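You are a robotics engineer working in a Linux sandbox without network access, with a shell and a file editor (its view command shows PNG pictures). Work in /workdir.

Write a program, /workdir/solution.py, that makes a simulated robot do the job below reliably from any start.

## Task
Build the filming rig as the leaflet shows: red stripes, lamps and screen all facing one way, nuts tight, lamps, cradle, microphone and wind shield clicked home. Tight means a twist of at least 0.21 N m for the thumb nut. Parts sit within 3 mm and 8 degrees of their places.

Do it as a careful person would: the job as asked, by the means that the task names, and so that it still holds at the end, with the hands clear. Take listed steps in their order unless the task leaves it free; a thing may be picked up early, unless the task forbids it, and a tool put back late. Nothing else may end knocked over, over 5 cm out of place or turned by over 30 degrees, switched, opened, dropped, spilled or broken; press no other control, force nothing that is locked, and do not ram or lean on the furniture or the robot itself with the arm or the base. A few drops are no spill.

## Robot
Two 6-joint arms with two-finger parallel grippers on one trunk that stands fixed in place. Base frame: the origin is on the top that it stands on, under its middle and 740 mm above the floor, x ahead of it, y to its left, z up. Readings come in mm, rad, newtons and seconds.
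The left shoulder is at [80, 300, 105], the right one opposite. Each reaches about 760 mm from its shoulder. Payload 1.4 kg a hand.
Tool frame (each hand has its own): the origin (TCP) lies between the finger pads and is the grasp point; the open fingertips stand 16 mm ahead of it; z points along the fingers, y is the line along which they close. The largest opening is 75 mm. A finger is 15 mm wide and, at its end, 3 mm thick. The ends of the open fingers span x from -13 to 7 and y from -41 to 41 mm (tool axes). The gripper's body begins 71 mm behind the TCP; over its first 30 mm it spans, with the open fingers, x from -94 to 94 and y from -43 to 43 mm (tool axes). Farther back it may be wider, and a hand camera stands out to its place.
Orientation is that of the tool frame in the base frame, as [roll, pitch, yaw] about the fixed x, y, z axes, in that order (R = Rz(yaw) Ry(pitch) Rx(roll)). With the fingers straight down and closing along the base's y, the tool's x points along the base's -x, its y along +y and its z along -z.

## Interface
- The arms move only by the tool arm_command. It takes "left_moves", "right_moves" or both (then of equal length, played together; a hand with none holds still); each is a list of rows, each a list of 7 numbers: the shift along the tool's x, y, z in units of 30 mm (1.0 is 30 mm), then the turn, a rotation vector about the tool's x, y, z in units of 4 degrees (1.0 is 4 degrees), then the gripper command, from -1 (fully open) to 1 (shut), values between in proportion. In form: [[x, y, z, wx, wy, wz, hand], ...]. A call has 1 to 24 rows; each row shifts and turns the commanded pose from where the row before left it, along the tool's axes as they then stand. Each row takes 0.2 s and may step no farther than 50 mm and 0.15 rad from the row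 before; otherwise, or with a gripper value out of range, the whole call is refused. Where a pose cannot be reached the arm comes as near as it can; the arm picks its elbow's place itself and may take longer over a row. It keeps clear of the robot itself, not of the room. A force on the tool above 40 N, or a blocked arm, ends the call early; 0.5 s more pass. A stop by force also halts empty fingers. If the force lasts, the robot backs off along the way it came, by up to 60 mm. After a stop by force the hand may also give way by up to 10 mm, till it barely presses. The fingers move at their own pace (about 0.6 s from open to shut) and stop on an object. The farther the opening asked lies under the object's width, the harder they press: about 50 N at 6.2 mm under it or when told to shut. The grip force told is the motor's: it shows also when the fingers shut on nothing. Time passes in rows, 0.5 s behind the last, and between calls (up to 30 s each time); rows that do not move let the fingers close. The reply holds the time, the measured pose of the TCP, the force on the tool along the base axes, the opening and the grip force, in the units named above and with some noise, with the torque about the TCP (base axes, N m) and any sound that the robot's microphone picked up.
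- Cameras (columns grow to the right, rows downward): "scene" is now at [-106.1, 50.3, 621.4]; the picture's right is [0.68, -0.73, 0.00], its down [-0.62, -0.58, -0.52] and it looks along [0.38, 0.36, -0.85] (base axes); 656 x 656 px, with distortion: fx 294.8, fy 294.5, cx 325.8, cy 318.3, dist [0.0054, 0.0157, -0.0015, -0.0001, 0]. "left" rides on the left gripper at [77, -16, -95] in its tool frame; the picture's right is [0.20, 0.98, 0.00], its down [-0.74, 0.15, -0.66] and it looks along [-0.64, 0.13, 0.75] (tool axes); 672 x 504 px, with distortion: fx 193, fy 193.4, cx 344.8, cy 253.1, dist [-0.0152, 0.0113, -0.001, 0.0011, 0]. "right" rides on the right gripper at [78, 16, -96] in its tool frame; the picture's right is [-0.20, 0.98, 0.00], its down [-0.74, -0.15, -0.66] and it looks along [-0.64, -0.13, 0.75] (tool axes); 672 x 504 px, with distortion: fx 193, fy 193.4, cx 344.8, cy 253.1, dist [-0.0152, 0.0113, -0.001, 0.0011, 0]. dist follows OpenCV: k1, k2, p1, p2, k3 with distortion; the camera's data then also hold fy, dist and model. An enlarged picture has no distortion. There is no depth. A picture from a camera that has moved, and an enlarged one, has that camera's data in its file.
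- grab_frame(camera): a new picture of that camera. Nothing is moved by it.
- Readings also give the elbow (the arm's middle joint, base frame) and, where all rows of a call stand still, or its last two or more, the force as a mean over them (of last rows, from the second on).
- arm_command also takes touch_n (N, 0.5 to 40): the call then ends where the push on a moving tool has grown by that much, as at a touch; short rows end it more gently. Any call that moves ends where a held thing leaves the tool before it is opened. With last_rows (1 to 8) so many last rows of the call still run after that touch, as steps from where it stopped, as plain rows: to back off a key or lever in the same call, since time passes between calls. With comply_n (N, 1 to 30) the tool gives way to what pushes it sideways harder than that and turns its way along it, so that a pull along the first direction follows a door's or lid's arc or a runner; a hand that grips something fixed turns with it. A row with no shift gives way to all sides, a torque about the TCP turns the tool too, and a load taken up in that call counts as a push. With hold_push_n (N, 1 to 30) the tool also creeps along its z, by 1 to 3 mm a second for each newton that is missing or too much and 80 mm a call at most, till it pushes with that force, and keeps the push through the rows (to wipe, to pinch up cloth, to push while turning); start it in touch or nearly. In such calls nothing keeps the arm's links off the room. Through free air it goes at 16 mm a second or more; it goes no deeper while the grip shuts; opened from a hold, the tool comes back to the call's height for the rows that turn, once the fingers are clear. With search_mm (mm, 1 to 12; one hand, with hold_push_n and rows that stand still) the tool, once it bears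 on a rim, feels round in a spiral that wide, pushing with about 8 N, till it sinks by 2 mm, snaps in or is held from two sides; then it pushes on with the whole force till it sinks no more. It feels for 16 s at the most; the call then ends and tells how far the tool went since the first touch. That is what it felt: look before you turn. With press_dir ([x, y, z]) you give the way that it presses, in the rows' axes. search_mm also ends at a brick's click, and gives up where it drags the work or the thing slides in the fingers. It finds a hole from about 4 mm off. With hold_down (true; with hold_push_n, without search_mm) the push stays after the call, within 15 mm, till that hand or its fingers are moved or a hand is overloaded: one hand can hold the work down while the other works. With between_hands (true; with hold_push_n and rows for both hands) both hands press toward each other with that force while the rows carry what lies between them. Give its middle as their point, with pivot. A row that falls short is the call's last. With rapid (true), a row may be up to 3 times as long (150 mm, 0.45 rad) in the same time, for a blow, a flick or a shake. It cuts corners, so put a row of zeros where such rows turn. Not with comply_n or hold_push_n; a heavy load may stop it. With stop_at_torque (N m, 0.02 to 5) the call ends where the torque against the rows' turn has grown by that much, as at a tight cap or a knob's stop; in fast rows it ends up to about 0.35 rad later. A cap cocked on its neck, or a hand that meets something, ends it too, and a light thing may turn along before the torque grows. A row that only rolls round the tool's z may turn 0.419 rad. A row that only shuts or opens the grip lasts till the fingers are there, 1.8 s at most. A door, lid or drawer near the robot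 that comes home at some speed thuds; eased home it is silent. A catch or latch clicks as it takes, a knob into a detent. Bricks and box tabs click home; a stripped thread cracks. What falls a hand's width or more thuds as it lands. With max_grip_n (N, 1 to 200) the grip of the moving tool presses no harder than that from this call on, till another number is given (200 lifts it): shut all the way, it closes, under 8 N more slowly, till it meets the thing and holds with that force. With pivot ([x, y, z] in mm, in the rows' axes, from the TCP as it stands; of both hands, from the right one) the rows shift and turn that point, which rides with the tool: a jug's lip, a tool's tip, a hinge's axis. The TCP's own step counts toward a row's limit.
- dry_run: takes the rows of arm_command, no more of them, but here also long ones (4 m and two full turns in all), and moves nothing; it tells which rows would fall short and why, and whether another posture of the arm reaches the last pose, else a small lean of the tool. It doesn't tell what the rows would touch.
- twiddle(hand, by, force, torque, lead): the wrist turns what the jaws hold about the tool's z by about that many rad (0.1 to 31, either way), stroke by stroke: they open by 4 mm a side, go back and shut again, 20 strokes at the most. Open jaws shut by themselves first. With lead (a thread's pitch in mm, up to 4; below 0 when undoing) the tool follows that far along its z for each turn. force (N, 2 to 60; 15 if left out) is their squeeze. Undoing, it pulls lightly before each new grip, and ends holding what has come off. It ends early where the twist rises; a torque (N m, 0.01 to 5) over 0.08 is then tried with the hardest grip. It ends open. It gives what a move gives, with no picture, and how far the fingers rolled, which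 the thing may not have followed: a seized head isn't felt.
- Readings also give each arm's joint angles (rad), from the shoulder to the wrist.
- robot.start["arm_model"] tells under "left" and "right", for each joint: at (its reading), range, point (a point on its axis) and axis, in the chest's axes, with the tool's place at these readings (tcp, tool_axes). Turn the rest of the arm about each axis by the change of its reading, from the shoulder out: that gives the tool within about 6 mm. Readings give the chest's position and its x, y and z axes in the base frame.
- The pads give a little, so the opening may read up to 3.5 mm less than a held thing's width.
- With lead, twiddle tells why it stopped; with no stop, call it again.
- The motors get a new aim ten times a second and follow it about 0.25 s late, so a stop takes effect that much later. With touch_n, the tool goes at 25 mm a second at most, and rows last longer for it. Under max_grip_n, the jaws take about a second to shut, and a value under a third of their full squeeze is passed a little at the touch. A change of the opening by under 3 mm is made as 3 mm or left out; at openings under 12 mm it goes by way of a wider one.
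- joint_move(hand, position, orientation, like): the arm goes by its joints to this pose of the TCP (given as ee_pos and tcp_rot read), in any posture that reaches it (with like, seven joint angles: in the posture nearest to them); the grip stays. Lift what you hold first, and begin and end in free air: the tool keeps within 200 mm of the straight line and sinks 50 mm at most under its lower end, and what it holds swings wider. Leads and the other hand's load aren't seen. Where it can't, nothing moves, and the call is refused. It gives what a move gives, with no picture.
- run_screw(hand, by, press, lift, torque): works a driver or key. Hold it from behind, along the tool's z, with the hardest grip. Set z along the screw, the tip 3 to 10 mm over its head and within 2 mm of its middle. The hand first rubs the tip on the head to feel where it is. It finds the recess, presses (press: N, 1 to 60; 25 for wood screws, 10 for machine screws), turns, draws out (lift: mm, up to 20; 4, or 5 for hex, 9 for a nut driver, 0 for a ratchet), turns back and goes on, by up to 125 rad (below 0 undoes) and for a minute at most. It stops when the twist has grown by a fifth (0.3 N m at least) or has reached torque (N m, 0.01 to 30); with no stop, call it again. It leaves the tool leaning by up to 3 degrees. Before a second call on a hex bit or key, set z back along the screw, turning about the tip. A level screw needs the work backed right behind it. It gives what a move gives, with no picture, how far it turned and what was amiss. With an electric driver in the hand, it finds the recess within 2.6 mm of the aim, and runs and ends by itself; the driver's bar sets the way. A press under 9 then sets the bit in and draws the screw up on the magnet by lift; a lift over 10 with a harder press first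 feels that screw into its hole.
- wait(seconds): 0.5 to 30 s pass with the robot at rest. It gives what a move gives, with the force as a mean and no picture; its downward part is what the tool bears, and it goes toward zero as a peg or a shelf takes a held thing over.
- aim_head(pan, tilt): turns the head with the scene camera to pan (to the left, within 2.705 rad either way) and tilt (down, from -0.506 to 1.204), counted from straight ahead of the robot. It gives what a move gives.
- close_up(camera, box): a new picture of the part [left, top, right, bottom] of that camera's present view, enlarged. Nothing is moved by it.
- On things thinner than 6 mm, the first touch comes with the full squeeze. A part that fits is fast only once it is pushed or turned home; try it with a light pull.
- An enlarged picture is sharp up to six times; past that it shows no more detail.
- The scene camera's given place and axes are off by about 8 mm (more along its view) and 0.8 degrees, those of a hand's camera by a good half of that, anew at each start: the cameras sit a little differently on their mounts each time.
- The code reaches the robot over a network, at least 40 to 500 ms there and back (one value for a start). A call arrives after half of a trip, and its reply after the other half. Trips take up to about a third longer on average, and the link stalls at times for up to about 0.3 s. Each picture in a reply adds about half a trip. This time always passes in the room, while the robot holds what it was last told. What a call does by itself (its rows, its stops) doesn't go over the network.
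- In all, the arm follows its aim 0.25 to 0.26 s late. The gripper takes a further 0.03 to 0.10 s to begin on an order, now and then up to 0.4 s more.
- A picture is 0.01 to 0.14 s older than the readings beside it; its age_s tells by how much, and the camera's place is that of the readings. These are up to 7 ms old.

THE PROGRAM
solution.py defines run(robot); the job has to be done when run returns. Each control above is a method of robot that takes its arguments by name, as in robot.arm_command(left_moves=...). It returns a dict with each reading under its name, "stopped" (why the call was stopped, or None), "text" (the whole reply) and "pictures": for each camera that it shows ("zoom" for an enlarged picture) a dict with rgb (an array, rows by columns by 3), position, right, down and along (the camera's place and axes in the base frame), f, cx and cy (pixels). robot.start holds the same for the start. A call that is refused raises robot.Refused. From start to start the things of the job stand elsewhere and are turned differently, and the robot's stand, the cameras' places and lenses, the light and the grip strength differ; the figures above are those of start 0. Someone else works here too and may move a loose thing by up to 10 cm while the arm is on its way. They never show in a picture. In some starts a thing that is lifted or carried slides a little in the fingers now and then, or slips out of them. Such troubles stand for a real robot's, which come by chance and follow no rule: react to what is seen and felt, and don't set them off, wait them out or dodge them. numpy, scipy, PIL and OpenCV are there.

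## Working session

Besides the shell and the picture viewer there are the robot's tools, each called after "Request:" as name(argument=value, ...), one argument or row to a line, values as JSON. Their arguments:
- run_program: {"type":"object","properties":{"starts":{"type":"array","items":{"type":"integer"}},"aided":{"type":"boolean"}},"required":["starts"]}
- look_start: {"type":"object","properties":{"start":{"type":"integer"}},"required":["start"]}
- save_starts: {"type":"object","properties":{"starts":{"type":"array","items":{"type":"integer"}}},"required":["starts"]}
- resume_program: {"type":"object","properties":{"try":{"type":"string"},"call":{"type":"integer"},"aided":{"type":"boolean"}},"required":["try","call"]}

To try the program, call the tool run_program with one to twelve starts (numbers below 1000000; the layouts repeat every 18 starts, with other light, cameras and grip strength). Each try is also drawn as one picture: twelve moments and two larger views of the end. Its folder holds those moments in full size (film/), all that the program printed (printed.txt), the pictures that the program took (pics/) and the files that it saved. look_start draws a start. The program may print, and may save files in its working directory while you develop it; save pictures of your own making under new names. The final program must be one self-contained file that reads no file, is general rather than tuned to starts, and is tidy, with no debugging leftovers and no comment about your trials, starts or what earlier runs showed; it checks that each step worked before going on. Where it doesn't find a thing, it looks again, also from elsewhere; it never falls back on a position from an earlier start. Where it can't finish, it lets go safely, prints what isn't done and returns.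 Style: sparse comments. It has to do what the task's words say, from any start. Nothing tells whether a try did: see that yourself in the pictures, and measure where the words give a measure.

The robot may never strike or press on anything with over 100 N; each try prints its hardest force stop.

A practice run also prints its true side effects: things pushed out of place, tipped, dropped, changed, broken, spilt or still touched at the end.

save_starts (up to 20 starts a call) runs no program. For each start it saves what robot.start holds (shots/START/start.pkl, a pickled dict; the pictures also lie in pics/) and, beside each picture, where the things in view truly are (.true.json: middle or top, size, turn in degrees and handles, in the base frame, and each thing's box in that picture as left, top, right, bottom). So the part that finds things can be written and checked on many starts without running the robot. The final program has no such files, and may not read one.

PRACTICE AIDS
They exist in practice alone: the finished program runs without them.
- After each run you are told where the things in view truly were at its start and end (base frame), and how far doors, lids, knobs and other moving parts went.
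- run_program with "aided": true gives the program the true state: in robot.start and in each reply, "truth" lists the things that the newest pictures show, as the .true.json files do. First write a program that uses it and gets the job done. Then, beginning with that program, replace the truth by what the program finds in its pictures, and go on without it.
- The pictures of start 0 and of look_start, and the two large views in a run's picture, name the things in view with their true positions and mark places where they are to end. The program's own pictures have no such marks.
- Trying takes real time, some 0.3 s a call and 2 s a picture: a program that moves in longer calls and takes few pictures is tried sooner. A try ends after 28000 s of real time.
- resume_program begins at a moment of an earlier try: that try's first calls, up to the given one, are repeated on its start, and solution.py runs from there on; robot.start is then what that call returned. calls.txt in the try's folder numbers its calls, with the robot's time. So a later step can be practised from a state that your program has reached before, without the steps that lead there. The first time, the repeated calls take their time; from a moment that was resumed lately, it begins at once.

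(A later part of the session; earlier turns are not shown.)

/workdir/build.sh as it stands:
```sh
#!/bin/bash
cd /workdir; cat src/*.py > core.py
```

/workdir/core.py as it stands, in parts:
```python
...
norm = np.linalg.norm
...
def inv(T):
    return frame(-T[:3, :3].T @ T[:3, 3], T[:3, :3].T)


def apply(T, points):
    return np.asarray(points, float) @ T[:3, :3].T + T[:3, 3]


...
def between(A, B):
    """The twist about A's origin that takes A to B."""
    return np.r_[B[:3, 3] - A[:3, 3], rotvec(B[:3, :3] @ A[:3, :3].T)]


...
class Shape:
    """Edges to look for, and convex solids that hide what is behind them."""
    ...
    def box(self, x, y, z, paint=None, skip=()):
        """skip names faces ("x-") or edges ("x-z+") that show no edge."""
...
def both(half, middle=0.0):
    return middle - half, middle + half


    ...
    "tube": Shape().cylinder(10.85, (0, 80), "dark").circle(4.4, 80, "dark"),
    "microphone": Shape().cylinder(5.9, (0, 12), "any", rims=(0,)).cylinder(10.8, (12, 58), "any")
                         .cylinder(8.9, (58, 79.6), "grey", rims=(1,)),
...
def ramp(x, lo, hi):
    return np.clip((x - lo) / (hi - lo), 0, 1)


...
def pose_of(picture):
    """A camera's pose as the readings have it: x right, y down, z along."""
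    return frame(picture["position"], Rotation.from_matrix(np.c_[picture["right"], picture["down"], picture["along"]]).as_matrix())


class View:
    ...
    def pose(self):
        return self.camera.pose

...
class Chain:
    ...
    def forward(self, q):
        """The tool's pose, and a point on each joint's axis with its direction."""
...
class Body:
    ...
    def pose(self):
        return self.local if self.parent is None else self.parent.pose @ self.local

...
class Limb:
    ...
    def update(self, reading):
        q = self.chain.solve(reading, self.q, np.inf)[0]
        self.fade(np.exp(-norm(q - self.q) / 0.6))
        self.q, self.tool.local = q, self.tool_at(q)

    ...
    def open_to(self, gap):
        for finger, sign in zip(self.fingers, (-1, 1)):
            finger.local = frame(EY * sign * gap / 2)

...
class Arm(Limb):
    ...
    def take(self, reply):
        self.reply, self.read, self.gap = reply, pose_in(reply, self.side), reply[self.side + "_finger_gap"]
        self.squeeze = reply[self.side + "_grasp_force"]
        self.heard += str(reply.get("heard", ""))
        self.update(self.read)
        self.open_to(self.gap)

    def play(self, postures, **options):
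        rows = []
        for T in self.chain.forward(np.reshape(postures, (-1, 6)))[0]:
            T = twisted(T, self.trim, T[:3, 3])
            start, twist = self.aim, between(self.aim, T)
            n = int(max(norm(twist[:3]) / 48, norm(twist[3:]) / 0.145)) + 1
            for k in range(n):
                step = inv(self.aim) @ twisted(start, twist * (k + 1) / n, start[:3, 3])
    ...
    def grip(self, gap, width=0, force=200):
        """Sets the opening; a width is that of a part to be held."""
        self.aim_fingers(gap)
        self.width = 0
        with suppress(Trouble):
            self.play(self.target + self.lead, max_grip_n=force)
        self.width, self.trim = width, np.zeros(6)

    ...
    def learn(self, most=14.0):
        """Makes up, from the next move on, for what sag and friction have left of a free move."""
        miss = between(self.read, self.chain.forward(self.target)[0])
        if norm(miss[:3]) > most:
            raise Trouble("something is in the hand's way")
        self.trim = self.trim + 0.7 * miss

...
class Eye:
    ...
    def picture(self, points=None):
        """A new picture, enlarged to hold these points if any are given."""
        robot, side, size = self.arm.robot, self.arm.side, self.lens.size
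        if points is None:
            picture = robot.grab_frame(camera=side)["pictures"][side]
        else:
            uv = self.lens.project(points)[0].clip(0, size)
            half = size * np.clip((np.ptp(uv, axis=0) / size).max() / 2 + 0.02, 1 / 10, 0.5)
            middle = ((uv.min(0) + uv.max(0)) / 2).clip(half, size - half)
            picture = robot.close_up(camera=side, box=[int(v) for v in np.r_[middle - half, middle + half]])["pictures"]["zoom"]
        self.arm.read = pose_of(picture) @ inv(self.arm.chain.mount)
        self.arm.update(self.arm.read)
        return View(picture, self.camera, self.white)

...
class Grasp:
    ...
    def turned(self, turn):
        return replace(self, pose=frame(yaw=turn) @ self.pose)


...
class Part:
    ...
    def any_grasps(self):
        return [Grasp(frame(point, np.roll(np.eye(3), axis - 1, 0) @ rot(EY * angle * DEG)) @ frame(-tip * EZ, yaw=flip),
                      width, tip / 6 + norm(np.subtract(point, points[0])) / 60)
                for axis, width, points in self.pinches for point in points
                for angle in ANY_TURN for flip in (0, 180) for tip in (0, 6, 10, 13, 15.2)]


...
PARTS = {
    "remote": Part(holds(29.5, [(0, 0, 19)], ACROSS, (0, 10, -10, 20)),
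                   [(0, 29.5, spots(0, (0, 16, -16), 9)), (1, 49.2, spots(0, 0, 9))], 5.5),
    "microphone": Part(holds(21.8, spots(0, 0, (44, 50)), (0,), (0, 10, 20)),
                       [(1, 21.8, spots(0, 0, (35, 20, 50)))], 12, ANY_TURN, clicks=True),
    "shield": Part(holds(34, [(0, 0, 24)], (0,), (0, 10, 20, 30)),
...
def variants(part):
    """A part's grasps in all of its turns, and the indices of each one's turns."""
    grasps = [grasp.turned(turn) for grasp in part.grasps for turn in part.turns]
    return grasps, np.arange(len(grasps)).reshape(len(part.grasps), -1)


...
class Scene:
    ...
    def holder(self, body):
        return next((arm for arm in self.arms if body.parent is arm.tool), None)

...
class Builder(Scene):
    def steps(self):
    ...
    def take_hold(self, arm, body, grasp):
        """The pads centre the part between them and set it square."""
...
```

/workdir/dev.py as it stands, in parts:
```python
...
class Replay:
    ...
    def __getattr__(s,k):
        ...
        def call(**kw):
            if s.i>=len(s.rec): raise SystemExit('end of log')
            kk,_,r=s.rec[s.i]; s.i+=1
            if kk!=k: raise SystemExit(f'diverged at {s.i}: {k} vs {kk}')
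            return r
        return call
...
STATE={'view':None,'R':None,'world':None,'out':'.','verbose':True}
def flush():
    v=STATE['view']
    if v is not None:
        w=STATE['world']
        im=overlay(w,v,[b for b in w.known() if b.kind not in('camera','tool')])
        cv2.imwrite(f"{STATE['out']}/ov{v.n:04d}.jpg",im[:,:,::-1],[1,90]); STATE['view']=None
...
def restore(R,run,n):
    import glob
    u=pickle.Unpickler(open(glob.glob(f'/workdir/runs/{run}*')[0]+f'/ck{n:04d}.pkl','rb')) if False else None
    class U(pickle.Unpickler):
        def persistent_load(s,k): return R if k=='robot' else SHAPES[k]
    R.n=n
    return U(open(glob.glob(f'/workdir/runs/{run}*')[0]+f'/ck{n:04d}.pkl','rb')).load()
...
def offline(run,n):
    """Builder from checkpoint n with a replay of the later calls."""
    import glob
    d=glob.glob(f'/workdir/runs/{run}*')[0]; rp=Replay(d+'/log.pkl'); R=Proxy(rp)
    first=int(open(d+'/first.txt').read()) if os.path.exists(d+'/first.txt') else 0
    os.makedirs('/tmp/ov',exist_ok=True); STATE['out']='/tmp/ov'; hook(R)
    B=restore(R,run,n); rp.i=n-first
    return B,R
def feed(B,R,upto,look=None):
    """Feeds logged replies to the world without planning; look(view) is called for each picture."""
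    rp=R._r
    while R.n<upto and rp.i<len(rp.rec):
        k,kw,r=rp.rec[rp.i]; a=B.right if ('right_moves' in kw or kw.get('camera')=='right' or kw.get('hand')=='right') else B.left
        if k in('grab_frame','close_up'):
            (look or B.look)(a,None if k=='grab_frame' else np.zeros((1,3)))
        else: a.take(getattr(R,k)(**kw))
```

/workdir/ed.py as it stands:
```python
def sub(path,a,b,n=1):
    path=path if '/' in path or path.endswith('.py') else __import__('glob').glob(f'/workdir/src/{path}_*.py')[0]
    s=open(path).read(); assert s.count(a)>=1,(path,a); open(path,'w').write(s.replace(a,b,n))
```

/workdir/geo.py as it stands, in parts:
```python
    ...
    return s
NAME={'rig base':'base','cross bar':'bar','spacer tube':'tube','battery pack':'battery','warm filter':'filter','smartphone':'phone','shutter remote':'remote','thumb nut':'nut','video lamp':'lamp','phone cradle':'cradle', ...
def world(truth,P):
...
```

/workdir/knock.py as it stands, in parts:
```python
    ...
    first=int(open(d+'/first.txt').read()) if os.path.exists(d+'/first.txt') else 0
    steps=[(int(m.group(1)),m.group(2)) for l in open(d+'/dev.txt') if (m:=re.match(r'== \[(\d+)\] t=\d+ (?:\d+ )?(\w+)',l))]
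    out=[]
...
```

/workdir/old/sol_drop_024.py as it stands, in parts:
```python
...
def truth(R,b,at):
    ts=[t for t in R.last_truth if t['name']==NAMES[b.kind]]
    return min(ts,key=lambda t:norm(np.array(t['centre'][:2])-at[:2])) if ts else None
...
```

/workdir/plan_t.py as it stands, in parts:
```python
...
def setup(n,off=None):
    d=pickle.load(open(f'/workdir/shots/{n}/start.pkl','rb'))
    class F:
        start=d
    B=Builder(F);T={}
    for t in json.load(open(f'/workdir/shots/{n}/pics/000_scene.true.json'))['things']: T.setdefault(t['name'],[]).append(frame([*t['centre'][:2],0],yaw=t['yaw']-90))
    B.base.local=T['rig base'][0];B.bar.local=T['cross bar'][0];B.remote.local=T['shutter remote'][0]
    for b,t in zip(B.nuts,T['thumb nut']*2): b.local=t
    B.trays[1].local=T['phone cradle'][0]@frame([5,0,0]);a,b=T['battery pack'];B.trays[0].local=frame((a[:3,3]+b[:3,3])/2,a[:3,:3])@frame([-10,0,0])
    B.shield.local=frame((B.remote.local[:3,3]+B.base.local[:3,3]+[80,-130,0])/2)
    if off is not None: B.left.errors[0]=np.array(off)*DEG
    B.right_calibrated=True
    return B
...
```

View /workdir/pics/sheet.png

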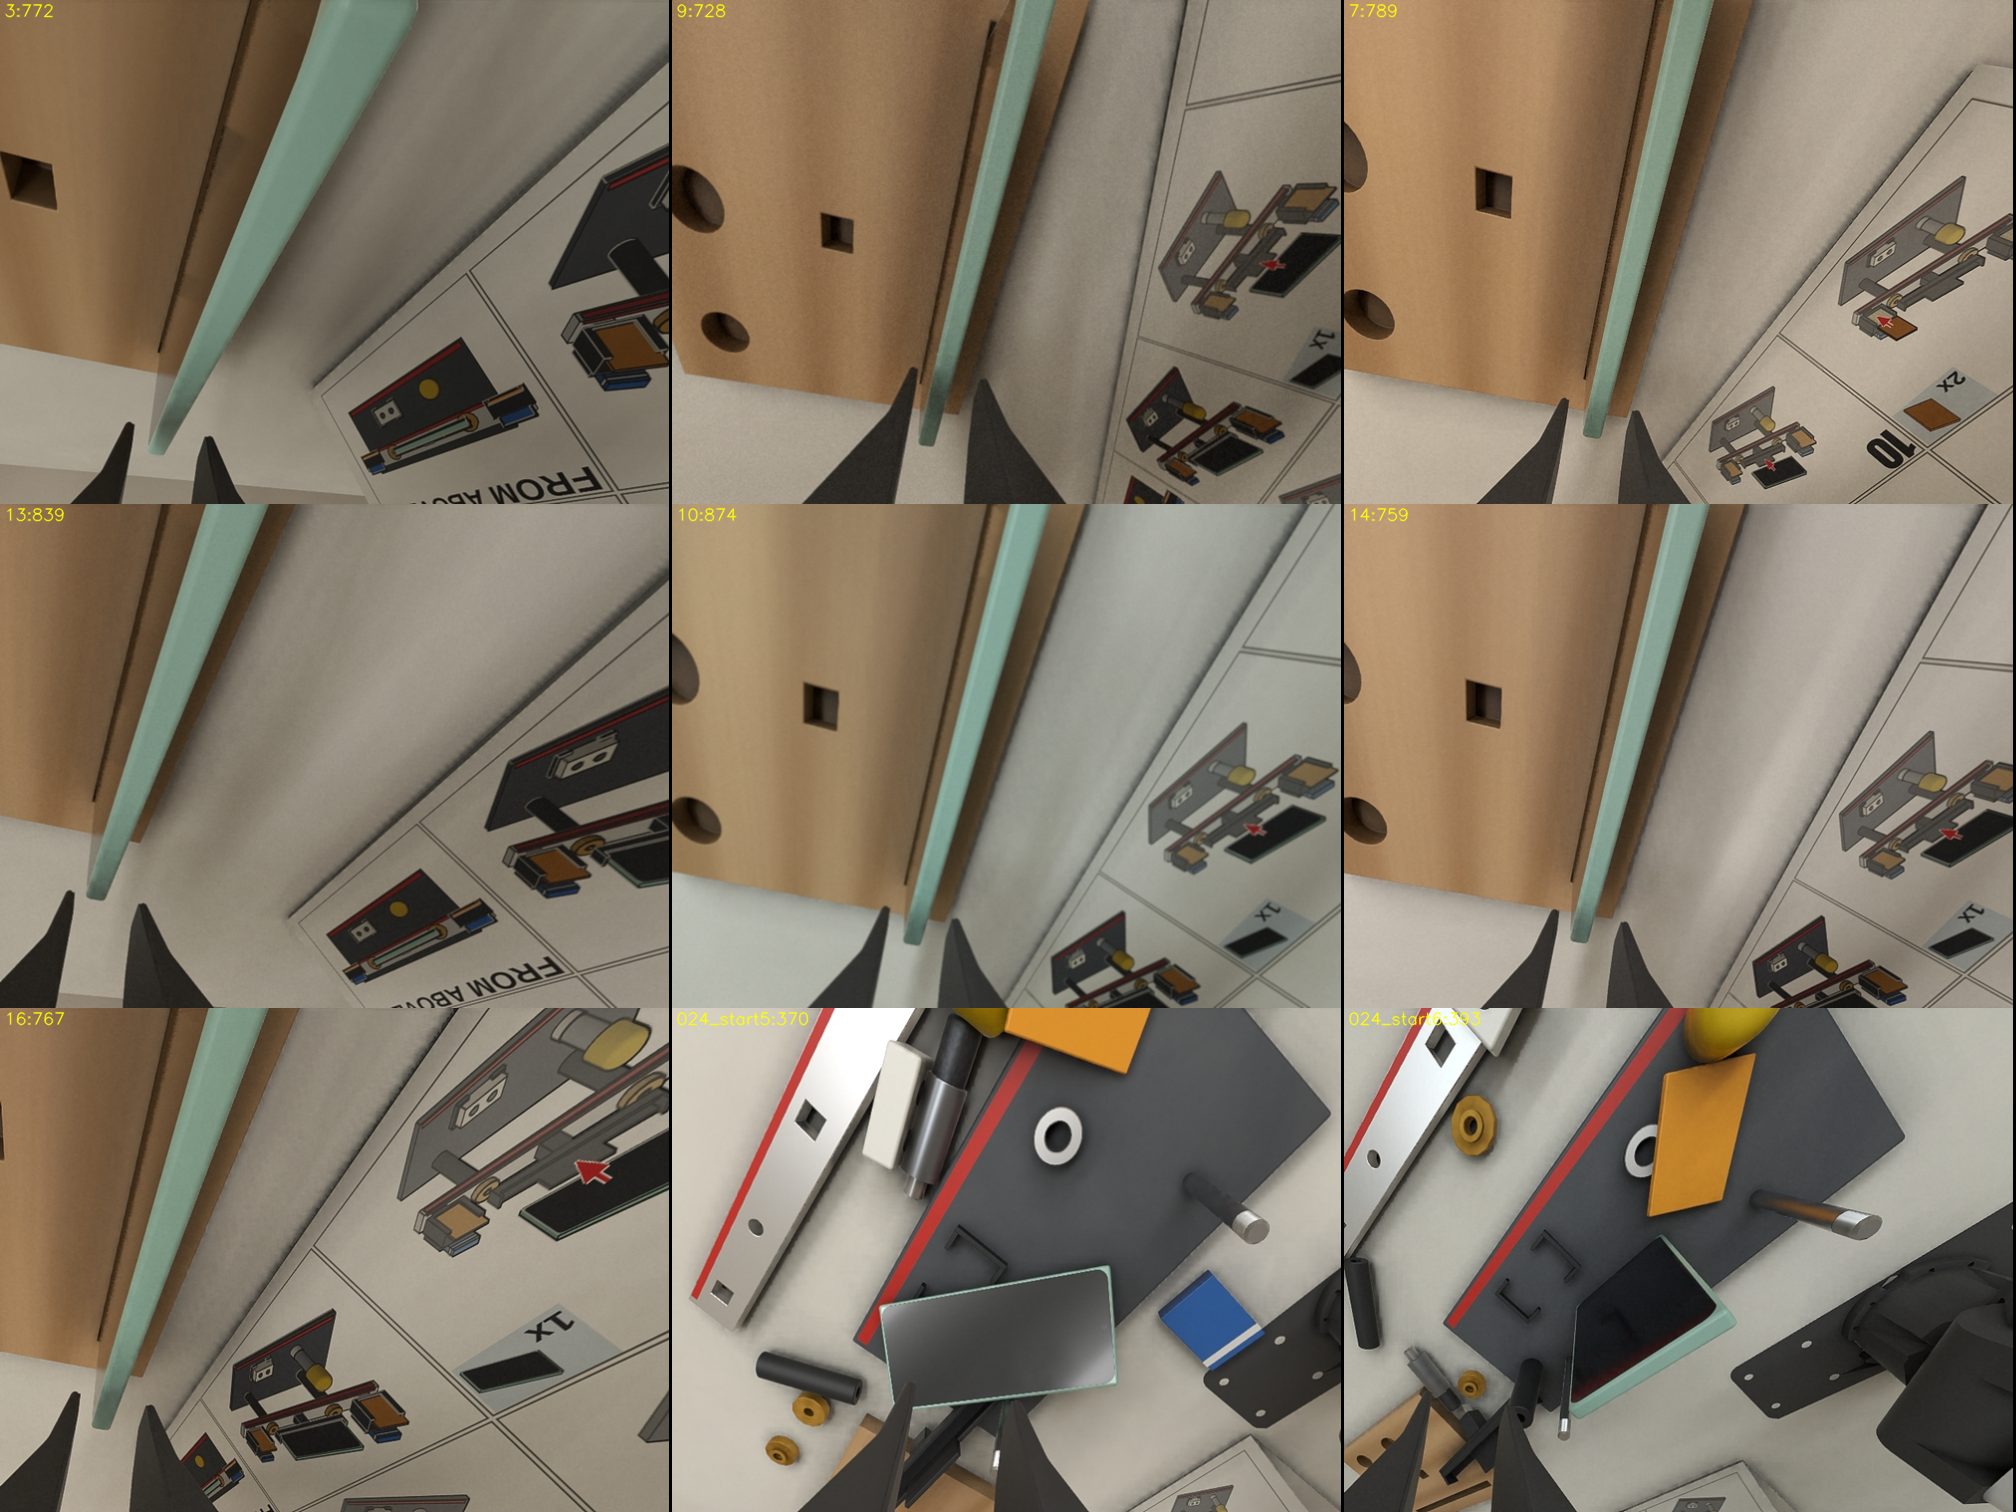

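```bash
cd /workdir; python3 - <<'E'
from ed import sub
sub('55','''        self.heard += str(reply.get("heard", ""))
        self.update(self.read)
        self.open_to(self.gap)
''','''        self.heard += str(reply.get("heard", ""))
        self.update(self.read)
        self.open_to(self.gap)
        self.settled = False

    def pause(self):
        """Reads the arm anew once it has stopped creeping."""
        if not self.settled:
            self.take(self.robot.wait(seconds=0.5))
            self.settled = True
''')
sub('55','''        miss = between(self.read, self.chain.forward(self.target)[0])
''','''        self.pause()
        miss = between(self.read, self.chain.forward(self.target)[0])
''')
sub('55','''self.play(self.target + self.lead, max_grip_n=force)''','''self.play([self.target + self.lead] * (1 if force == 200 else 18), max_grip_n=force)''')
sub('55','''a width is that of a part to be held."""''','''a width is that of a part to be held. A light grip is slow to shut."""''')
sub('60','''        robot, side, size = self.arm.robot, self.arm.side, self.lens.size
''','''        self.arm.pause()
        robot, side, size = self.arm.robot, self.arm.side, self.lens.size
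''')
sub('60','''        self.arm.read = pose_of(picture) @ inv(self.arm.chain.mount)
        self.arm.update(self.arm.read)
''','')
sub('dev.py','''            if s.i>=len(s.rec): raise SystemExit('end of log')
''','''            if s.i>=len(s.rec): raise SystemExit('end of log')
            if k=='wait' and s.rec[s.i][0]!='wait':
                STATE['R'].n-=1; return next(r for _,_,r in s.rec[s.i-1::-1] if 'left_ee_pos' in r)
''')
sub('dev.py','''        if k in('grab_frame','close_up'):
            (look''','''        if k=='wait':
            r=R.wait(**kw)
            for a in B.arms: a.take(r); a.settled=True
        elif k in('grab_frame','close_up'):
            (look''')
sub('dev.py','''    B=restore(R,run,n); rp.i=n-first
''','''    B=restore(R,run,n); rp.i=n-first
    for a in B.arms: a.settled=False
''')
E
cat > ph.py <<'E'
"""Offline: estimate of a held part against the truth. ph.py kind step run..."""
import sys;sys.path.insert(0,'/workdir')
from dev import *
import re,glob
NAMES={'remote':'shutter remote','microphone':'stick microphone','shield':'wind shield','tube':'spacer tube','bar':'cross bar','nut':'thumb nut','cradle':'phone cradle','lamp':'video lamp','battery':'battery pack','filter':'warm filter','phone':'smartphone'}
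so=sys.stdout; step=int(sys.argv[1]); V='-v' in sys.argv
for run in [a for a in sys.argv[2:] if a!='-v']:
    t=open(f'runs/{run}/dev.txt').read(); marks=[int(x) for x in re.findall(r'== \[(\d+)\]',t)]
    lo,hi=marks[step],marks[step+1]
    B,R=offline(run,lo); seat=list(B.steps())[step]; b=seat.body
    sys.stdout=open('/tmp/ph.txt','w'); STATE['seat']=seat
    grips=[n for n in map(int,re.findall(r'\[(\d+)\] t\d+ \w+/seize/grip',t)) if lo<n<hi]
    end=max(n for n in map(int,re.findall(r'\[(\d+)\] t\d+ set_in/let_go/grip',t)) if lo<n<hi)
    Y=[x for x in R.start['truth'] if x['name']=='rig base'][0]['centre'][1]; out=[]
    for n in range(lo+1,end):
        feed(B,R,n); k,kw,r=R._r.rec[n-1]
        if n in grips:
            a=B.right if 'right_moves' in kw else B.left; part=PARTS[b.kind]
            g=min(variants(part)[0]+[g.turned(u) for g in part.any_grasps() for u in part.turns],key=lambda g:norm(between(b.pose@g.pose,a.pose)*[1,1,1,100,100,100]))
            B.take_hold(a,b,g); out.append('GRIP')
        if k in('grab_frame','close_up') and B.holder(b):
            m=apply(inv(B.base.pose),b.middle)+(240,Y,0); ts=[x for x in r['truth'] if x['name']==NAMES[b.kind]]
            if ts:
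                x=min(ts,key=lambda x:norm(m-x['centre'])); out.append(f"{n}:{b.share:.2f}{np.round(m-x['centre']).astype(int)}".replace('  ',' ').replace('[ ','['))
    flush(); sys.stdout=so; print(run,' '.join(out))
E
./build.sh; python3 ph.py 15 025_start{9,7,10,14,3,13,16} 024_start2
```

```text
025_start9 GRIP 735:0.91[0 1 -1] 739:0.95[1 1 0] 742:0.75[1 0 0] 744:0.93[1 0 0] 746:0.94[1 0 0] 748:0.93[1 0 1] GRIP 756:0.78[5 -4 -11] 759:0.89[0 -1 6] 762:0.92[0 -1 5] 764:0.94[1 -1 6] 766:0.93[0 0 5] 776:0.93[0 0 5] 778:0.94[0 -1 5] 787:0.94[0 -1 5] 789:0.89[-1 0 5] 798:0.92[0 0 5] 800:0.92[0 1 4] 811:0.90[0 0 4] 813:0.93[0 0 4] 815:0.93[0 1 4] 824:0.94[0 0 3] 826:0.94[0 0 3] 835:0.93[0 1 4] 837:0.93[0 0 4]
025_start7 GRIP 797:0.97[-1 1 0] 803:0.88[0 0 0] 806:0.87[2 1 0] 808:0.94[2 1 0] 810:0.94[1 1 0] 812:0.94[2 1 0] GRIP 820:0.92[1 1 -1] 823:0.88[0 2 2] 826:0.88[-1 1 3] 828:0.91[0 1 2] 830:0.91[0 2 2]
025_start10 GRIP 881:0.93[-1 0 -1] 886:0.92[1 1 0] 889:0.85[1 1 0] 891:0.95[1 1 0] 893:0.93[1 1 0] 895:0.85[1 1 0] GRIP 903:0.88[1 1 1] 906:0.82[-1 0 1] 909:0.87[-1 0 1] 911:0.89[0 0 0] 913:0.94[0 0 1] 924:0.93[0 1 0] 926:0.93[0 1 1]
025_start14 GRIP 765:0.93[0 0 0] 770:0.93[0 0 0] 773:0.81[1 0 0] 775:0.87[1 0 0] 777:0.89[1 0 0] 779:0.87[1 0 0] GRIP 786:0.78[1 1 1] 789:0.76[0 1 2] 792:0.83[0 1 2] 794:0.85[0 1 2] 796:0.85[0 1 1]
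025_start3 GRIP 779:0.88[0 1 -1] 783:0.89[0 -1 1] 785:0.93[0 -1 1] 787:0.94[1 0 1]
025_start13 GRIP 847:0.92[2 1 -1] 851:0.92[0 0 1] 853:0.95[0 0 1] 855:0.96[0 0 2]
025_start16 GRIP 775:0.94[-1 1 0] 778:0.95[0 1 0] 780:0.97[0 0 0] 782:0.97[0 1 0]
024_start2 GRIP 776:0.92[-1 0 0] 781:0.94[-1 -1 -1] 786:0.78[0 2 -2] 788:0.96[-2 3 3] 790:0.97[-2 4 3] GRIP 800:0.90[-2 7 3] 803:0.65[1 1 2] 805:0.88[0 1 1] 807:0.88[0 1 1]
```

```bash
cd /workdir; python3 - <<'E'
from ed import sub
sub('20','"pale yellow")','"pale yellow", "mint")')
sub('30','''    return np.ones_like(level)
''','''    if paint == "mint":
        return ramp(pink, -0.04, -0.12) * ramp(g - b, -0.15, -0.05)
    return np.ones_like(level)
''')
sub('25','''    "phone": Shape().box(both(4.2), both(73.3), (0, 70.6), "any"),
''','''    "phone": Shape().box(both(4.2), both(73.3), (0, 70.6), "mint"),
''')
E
./build.sh; python3 ph.py 15 025_start{9,7,10,14,3,13,16} 024_start2; python3 - <<'E'
from ed import sub
sub('20','''        shown = (np.maximum(first, second) > 0.12) & ~sliver
''','''        shown = (np.maximum(first, second) > np.where(flat, 0.12, 0)) & ~sliver
''')
E
./build.sh; python3 ph.py 15 025_start{9,7,10,14,3,13,16} 024_start2
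```

```text
025_start9 GRIP 735:0.91[0 1 -1] 739:0.95[1 1 0] 742:0.85[0 0 -1] 744:0.94[0 -1 0] 746:0.94[1 0 0] 748:0.92[2 -1 0] GRIP 756:0.80[-1 2 7] 759:0.88[0 -1 7] 762:0.84[0 -1 6] 764:0.90[1 1 9] 766:0.85[0 2 8] 776:0.87[0 3 8] 778:0.93[0 1 9] 787:0.89[0 1 10] 789:0.89[0 2 10] 798:0.85[1 3 9] 800:0.91[0 1 6] 811:0.81[0 0 7] 813:0.92[0 0 7] 815:0.88[1 1 7] 824:0.93[0 1 6] 826:0.90[0 1 6] 835:0.91[0 1 6] 837:0.91[1 1 6]
025_start7 GRIP 797:0.97[-1 1 0] 803:0.88[0 0 0] 806:0.87[2 1 0] 808:0.94[2 1 0] 810:0.94[2 1 0] 812:0.94[2 1 0] GRIP 820:0.91[1 1 -1] 823:0.87[0 2 2] 826:0.84[-1 1 3] 828:0.90[0 1 2] 830:0.91[0 2 2]
025_start10 GRIP 881:0.93[-1 0 -1] 886:0.92[1 1 0] 889:0.83[1 1 0] 891:0.94[1 1 0] 893:0.93[1 0 0] 895:0.90[1 1 0] GRIP 903:0.83[1 1 1] 906:0.81[-1 0 1] 909:0.86[-1 0 1] 911:0.89[0 0 0] 913:0.93[0 0 1] 924:0.93[0 1 0] 926:0.93[0 1 1]
025_start14 GRIP 765:0.93[0 0 0] 770:0.90[0 0 0] 773:0.78[1 0 0] 775:0.86[1 0 0] 777:0.89[1 0 0] 779:0.86[1 0 1] GRIP 786:0.77[0 1 2] 789:0.76[0 0 3] 792:0.81[0 1 3] 794:0.83[0 0 3] 796:0.80[0 1 2]
025_start3 GRIP 779:0.82[0 1 -1] 783:0.84[-1 -1 0] 785:0.89[0 -1 0] 787:0.90[0 0 1]
025_start13 GRIP 847:0.75[2 1 0] 851:0.76[0 0 1] 853:0.77[0 0 1] 855:0.78[0 0 2]
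025_start16 GRIP 775:0.94[-1 1 0] 778:0.95[0 1 0] 780:0.97[0 1 0] 782:0.97[0 1 0]
024_start2 GRIP 776:0.92[-1 0 0] 781:0.92[-1 -1 -1] 786:0.84[8 6 11] 788:0.93[9 6 11] 790:0.82[9 6 10] GRIP 800:0.85[1 8 10] 803:0.70[1 6 5] 805:0.88[1 2 0] 807:0.88[0 2 2]
025_start9 GRIP 735:0.57[0 1 -1] 739:0.59[1 1 0] 742:0.77[4 -2 2] 744:0.93[6 -4 2] 746:0.93[6 -4 2] 748:0.91[7 -4 3] GRIP 756:0.58[3 4 1] 759:0.56[0 5 2] 762:0.67[0 2 1] 764:0.64[0 2 2] 766:0.64[0 3 1] 776:0.68[0 3 1] 778:0.66[0 2 1] 787:0.66[0 3 2] 789:0.67[-1 3 2] 798:0.68[0 2 1] 800:0.70[0 3 1] 811:0.66[-1 1 1] 813:0.65[-1 2 1] 815:0.65[0 2 2] 824:0.67[-1 2 1] 826:0.67[-1 2 1] 835:0.70[-1 2 1] 837:0.69[0 2 1]
025_start7 GRIP 797:0.64[-1 1 0] 803:0.58[0 0 1] 806:0.85[4 1 2] 808:0.96[6 -2 2] 810:0.88[5 -2 2] 812:0.95[7 -3 3] GRIP 820:0.61[1 1 0] 823:0.55[0 2 1] 826:0.70[0 0 2] 828:0.65[0 1 1] 830:0.65[0 2 1]
025_start10 GRIP 881:0.60[-1 0 -1] 886:0.60[1 0 0] 889:0.84[4 0 1] 891:0.94[4 -1 3] 893:0.94[3 -2 3] 895:0.94[5 -1 3] GRIP 903:0.61[1 1 1] 906:0.54[-1 0 2] 909:0.66[-1 0 1] 911:0.63[0 0 1] 913:0.62[0 0 2] 924:0.64[0 1 1] 926:0.64[0 1 2]
025_start14 GRIP 765:0.58[0 0 0] 770:0.57[0 -1 0] 773:0.80[6 -2 2] 775:0.91[6 -4 3] 777:0.93[9 -4 3] 779:0.90[9 -6 4] GRIP 786:0.64[1 2 1] 789:0.61[0 1 1] 792:0.69[0 1 1] 794:0.68[0 1 1] 796:0.67[0 1 1]
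025_start3 GRIP 779:0.55[0 1 -1] 783:0.56[-1 -1 0] 785:0.58[0 -1 0] 787:0.59[0 0 1]
025_start13 GRIP 847:0.53[2 1 -1] 851:0.54[0 0 1] 853:0.58[0 0 1] 855:0.56[0 0 2]
025_start16 GRIP 775:0.60[-1 1 0] 778:0.61[0 1 0] 780:0.61[0 1 0] 782:0.61[0 1 0]
024_start2 GRIP 776:0.59[-1 0 0] 781:0.61[-1 -1 -1] 786:0.64[3 4 0] 788:0.95[1 5 5] 790:0.93[0 2 6] GRIP 800:0.64[-2 12 8] 803:0.57[-21  4  7] 805:0.68[-19  2  5] 807:0.67[-21  3  6]
```

```bash
cd /workdir && grep -n "shown = " src/20_shape.py && wc -l src/*.py && cat build.sh && cat solution.py
```

```text
123:        shown = (np.maximum(first, second) > np.where(flat, 0.12, 0)) & ~sliver
    81 src/10_math.py
   160 src/20_shape.py
   122 src/25_models.py
   155 src/30_vision.py
    84 src/40_arm.py
   220 src/50_world.py
   264 src/55_motion.py
   158 src/60_eye.py
   256 src/65_grasp.py
   192 src/68_scene.py
   445 src/70_task.py
  2137 total
#!/bin/bash
cd /workdir; cat src/*.py > core.py
import sys; sys.path.insert(0,'/workdir')
from dev import *
def run(robot):
    quiet(); R=Proxy(robot); hook(R); t0=time.time()
    try:
        B=Builder(R); B.survey(); report(B); checkpoint(B,'survey')
        for k,seat in enumerate(B.steps()):
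            STATE['seat']=seat
            B.install(seat); checkpoint(B,f'{k} {seat.body.kind} done')
        B.park(); report(B); loud('finished')
    except Exception:
        print(traceback.format_exc()); loud(traceback.format_exc()[-200:])
    loud('calls',R.n,'pics',R.npic,'real',round(time.time()-t0))
    save(R)
```

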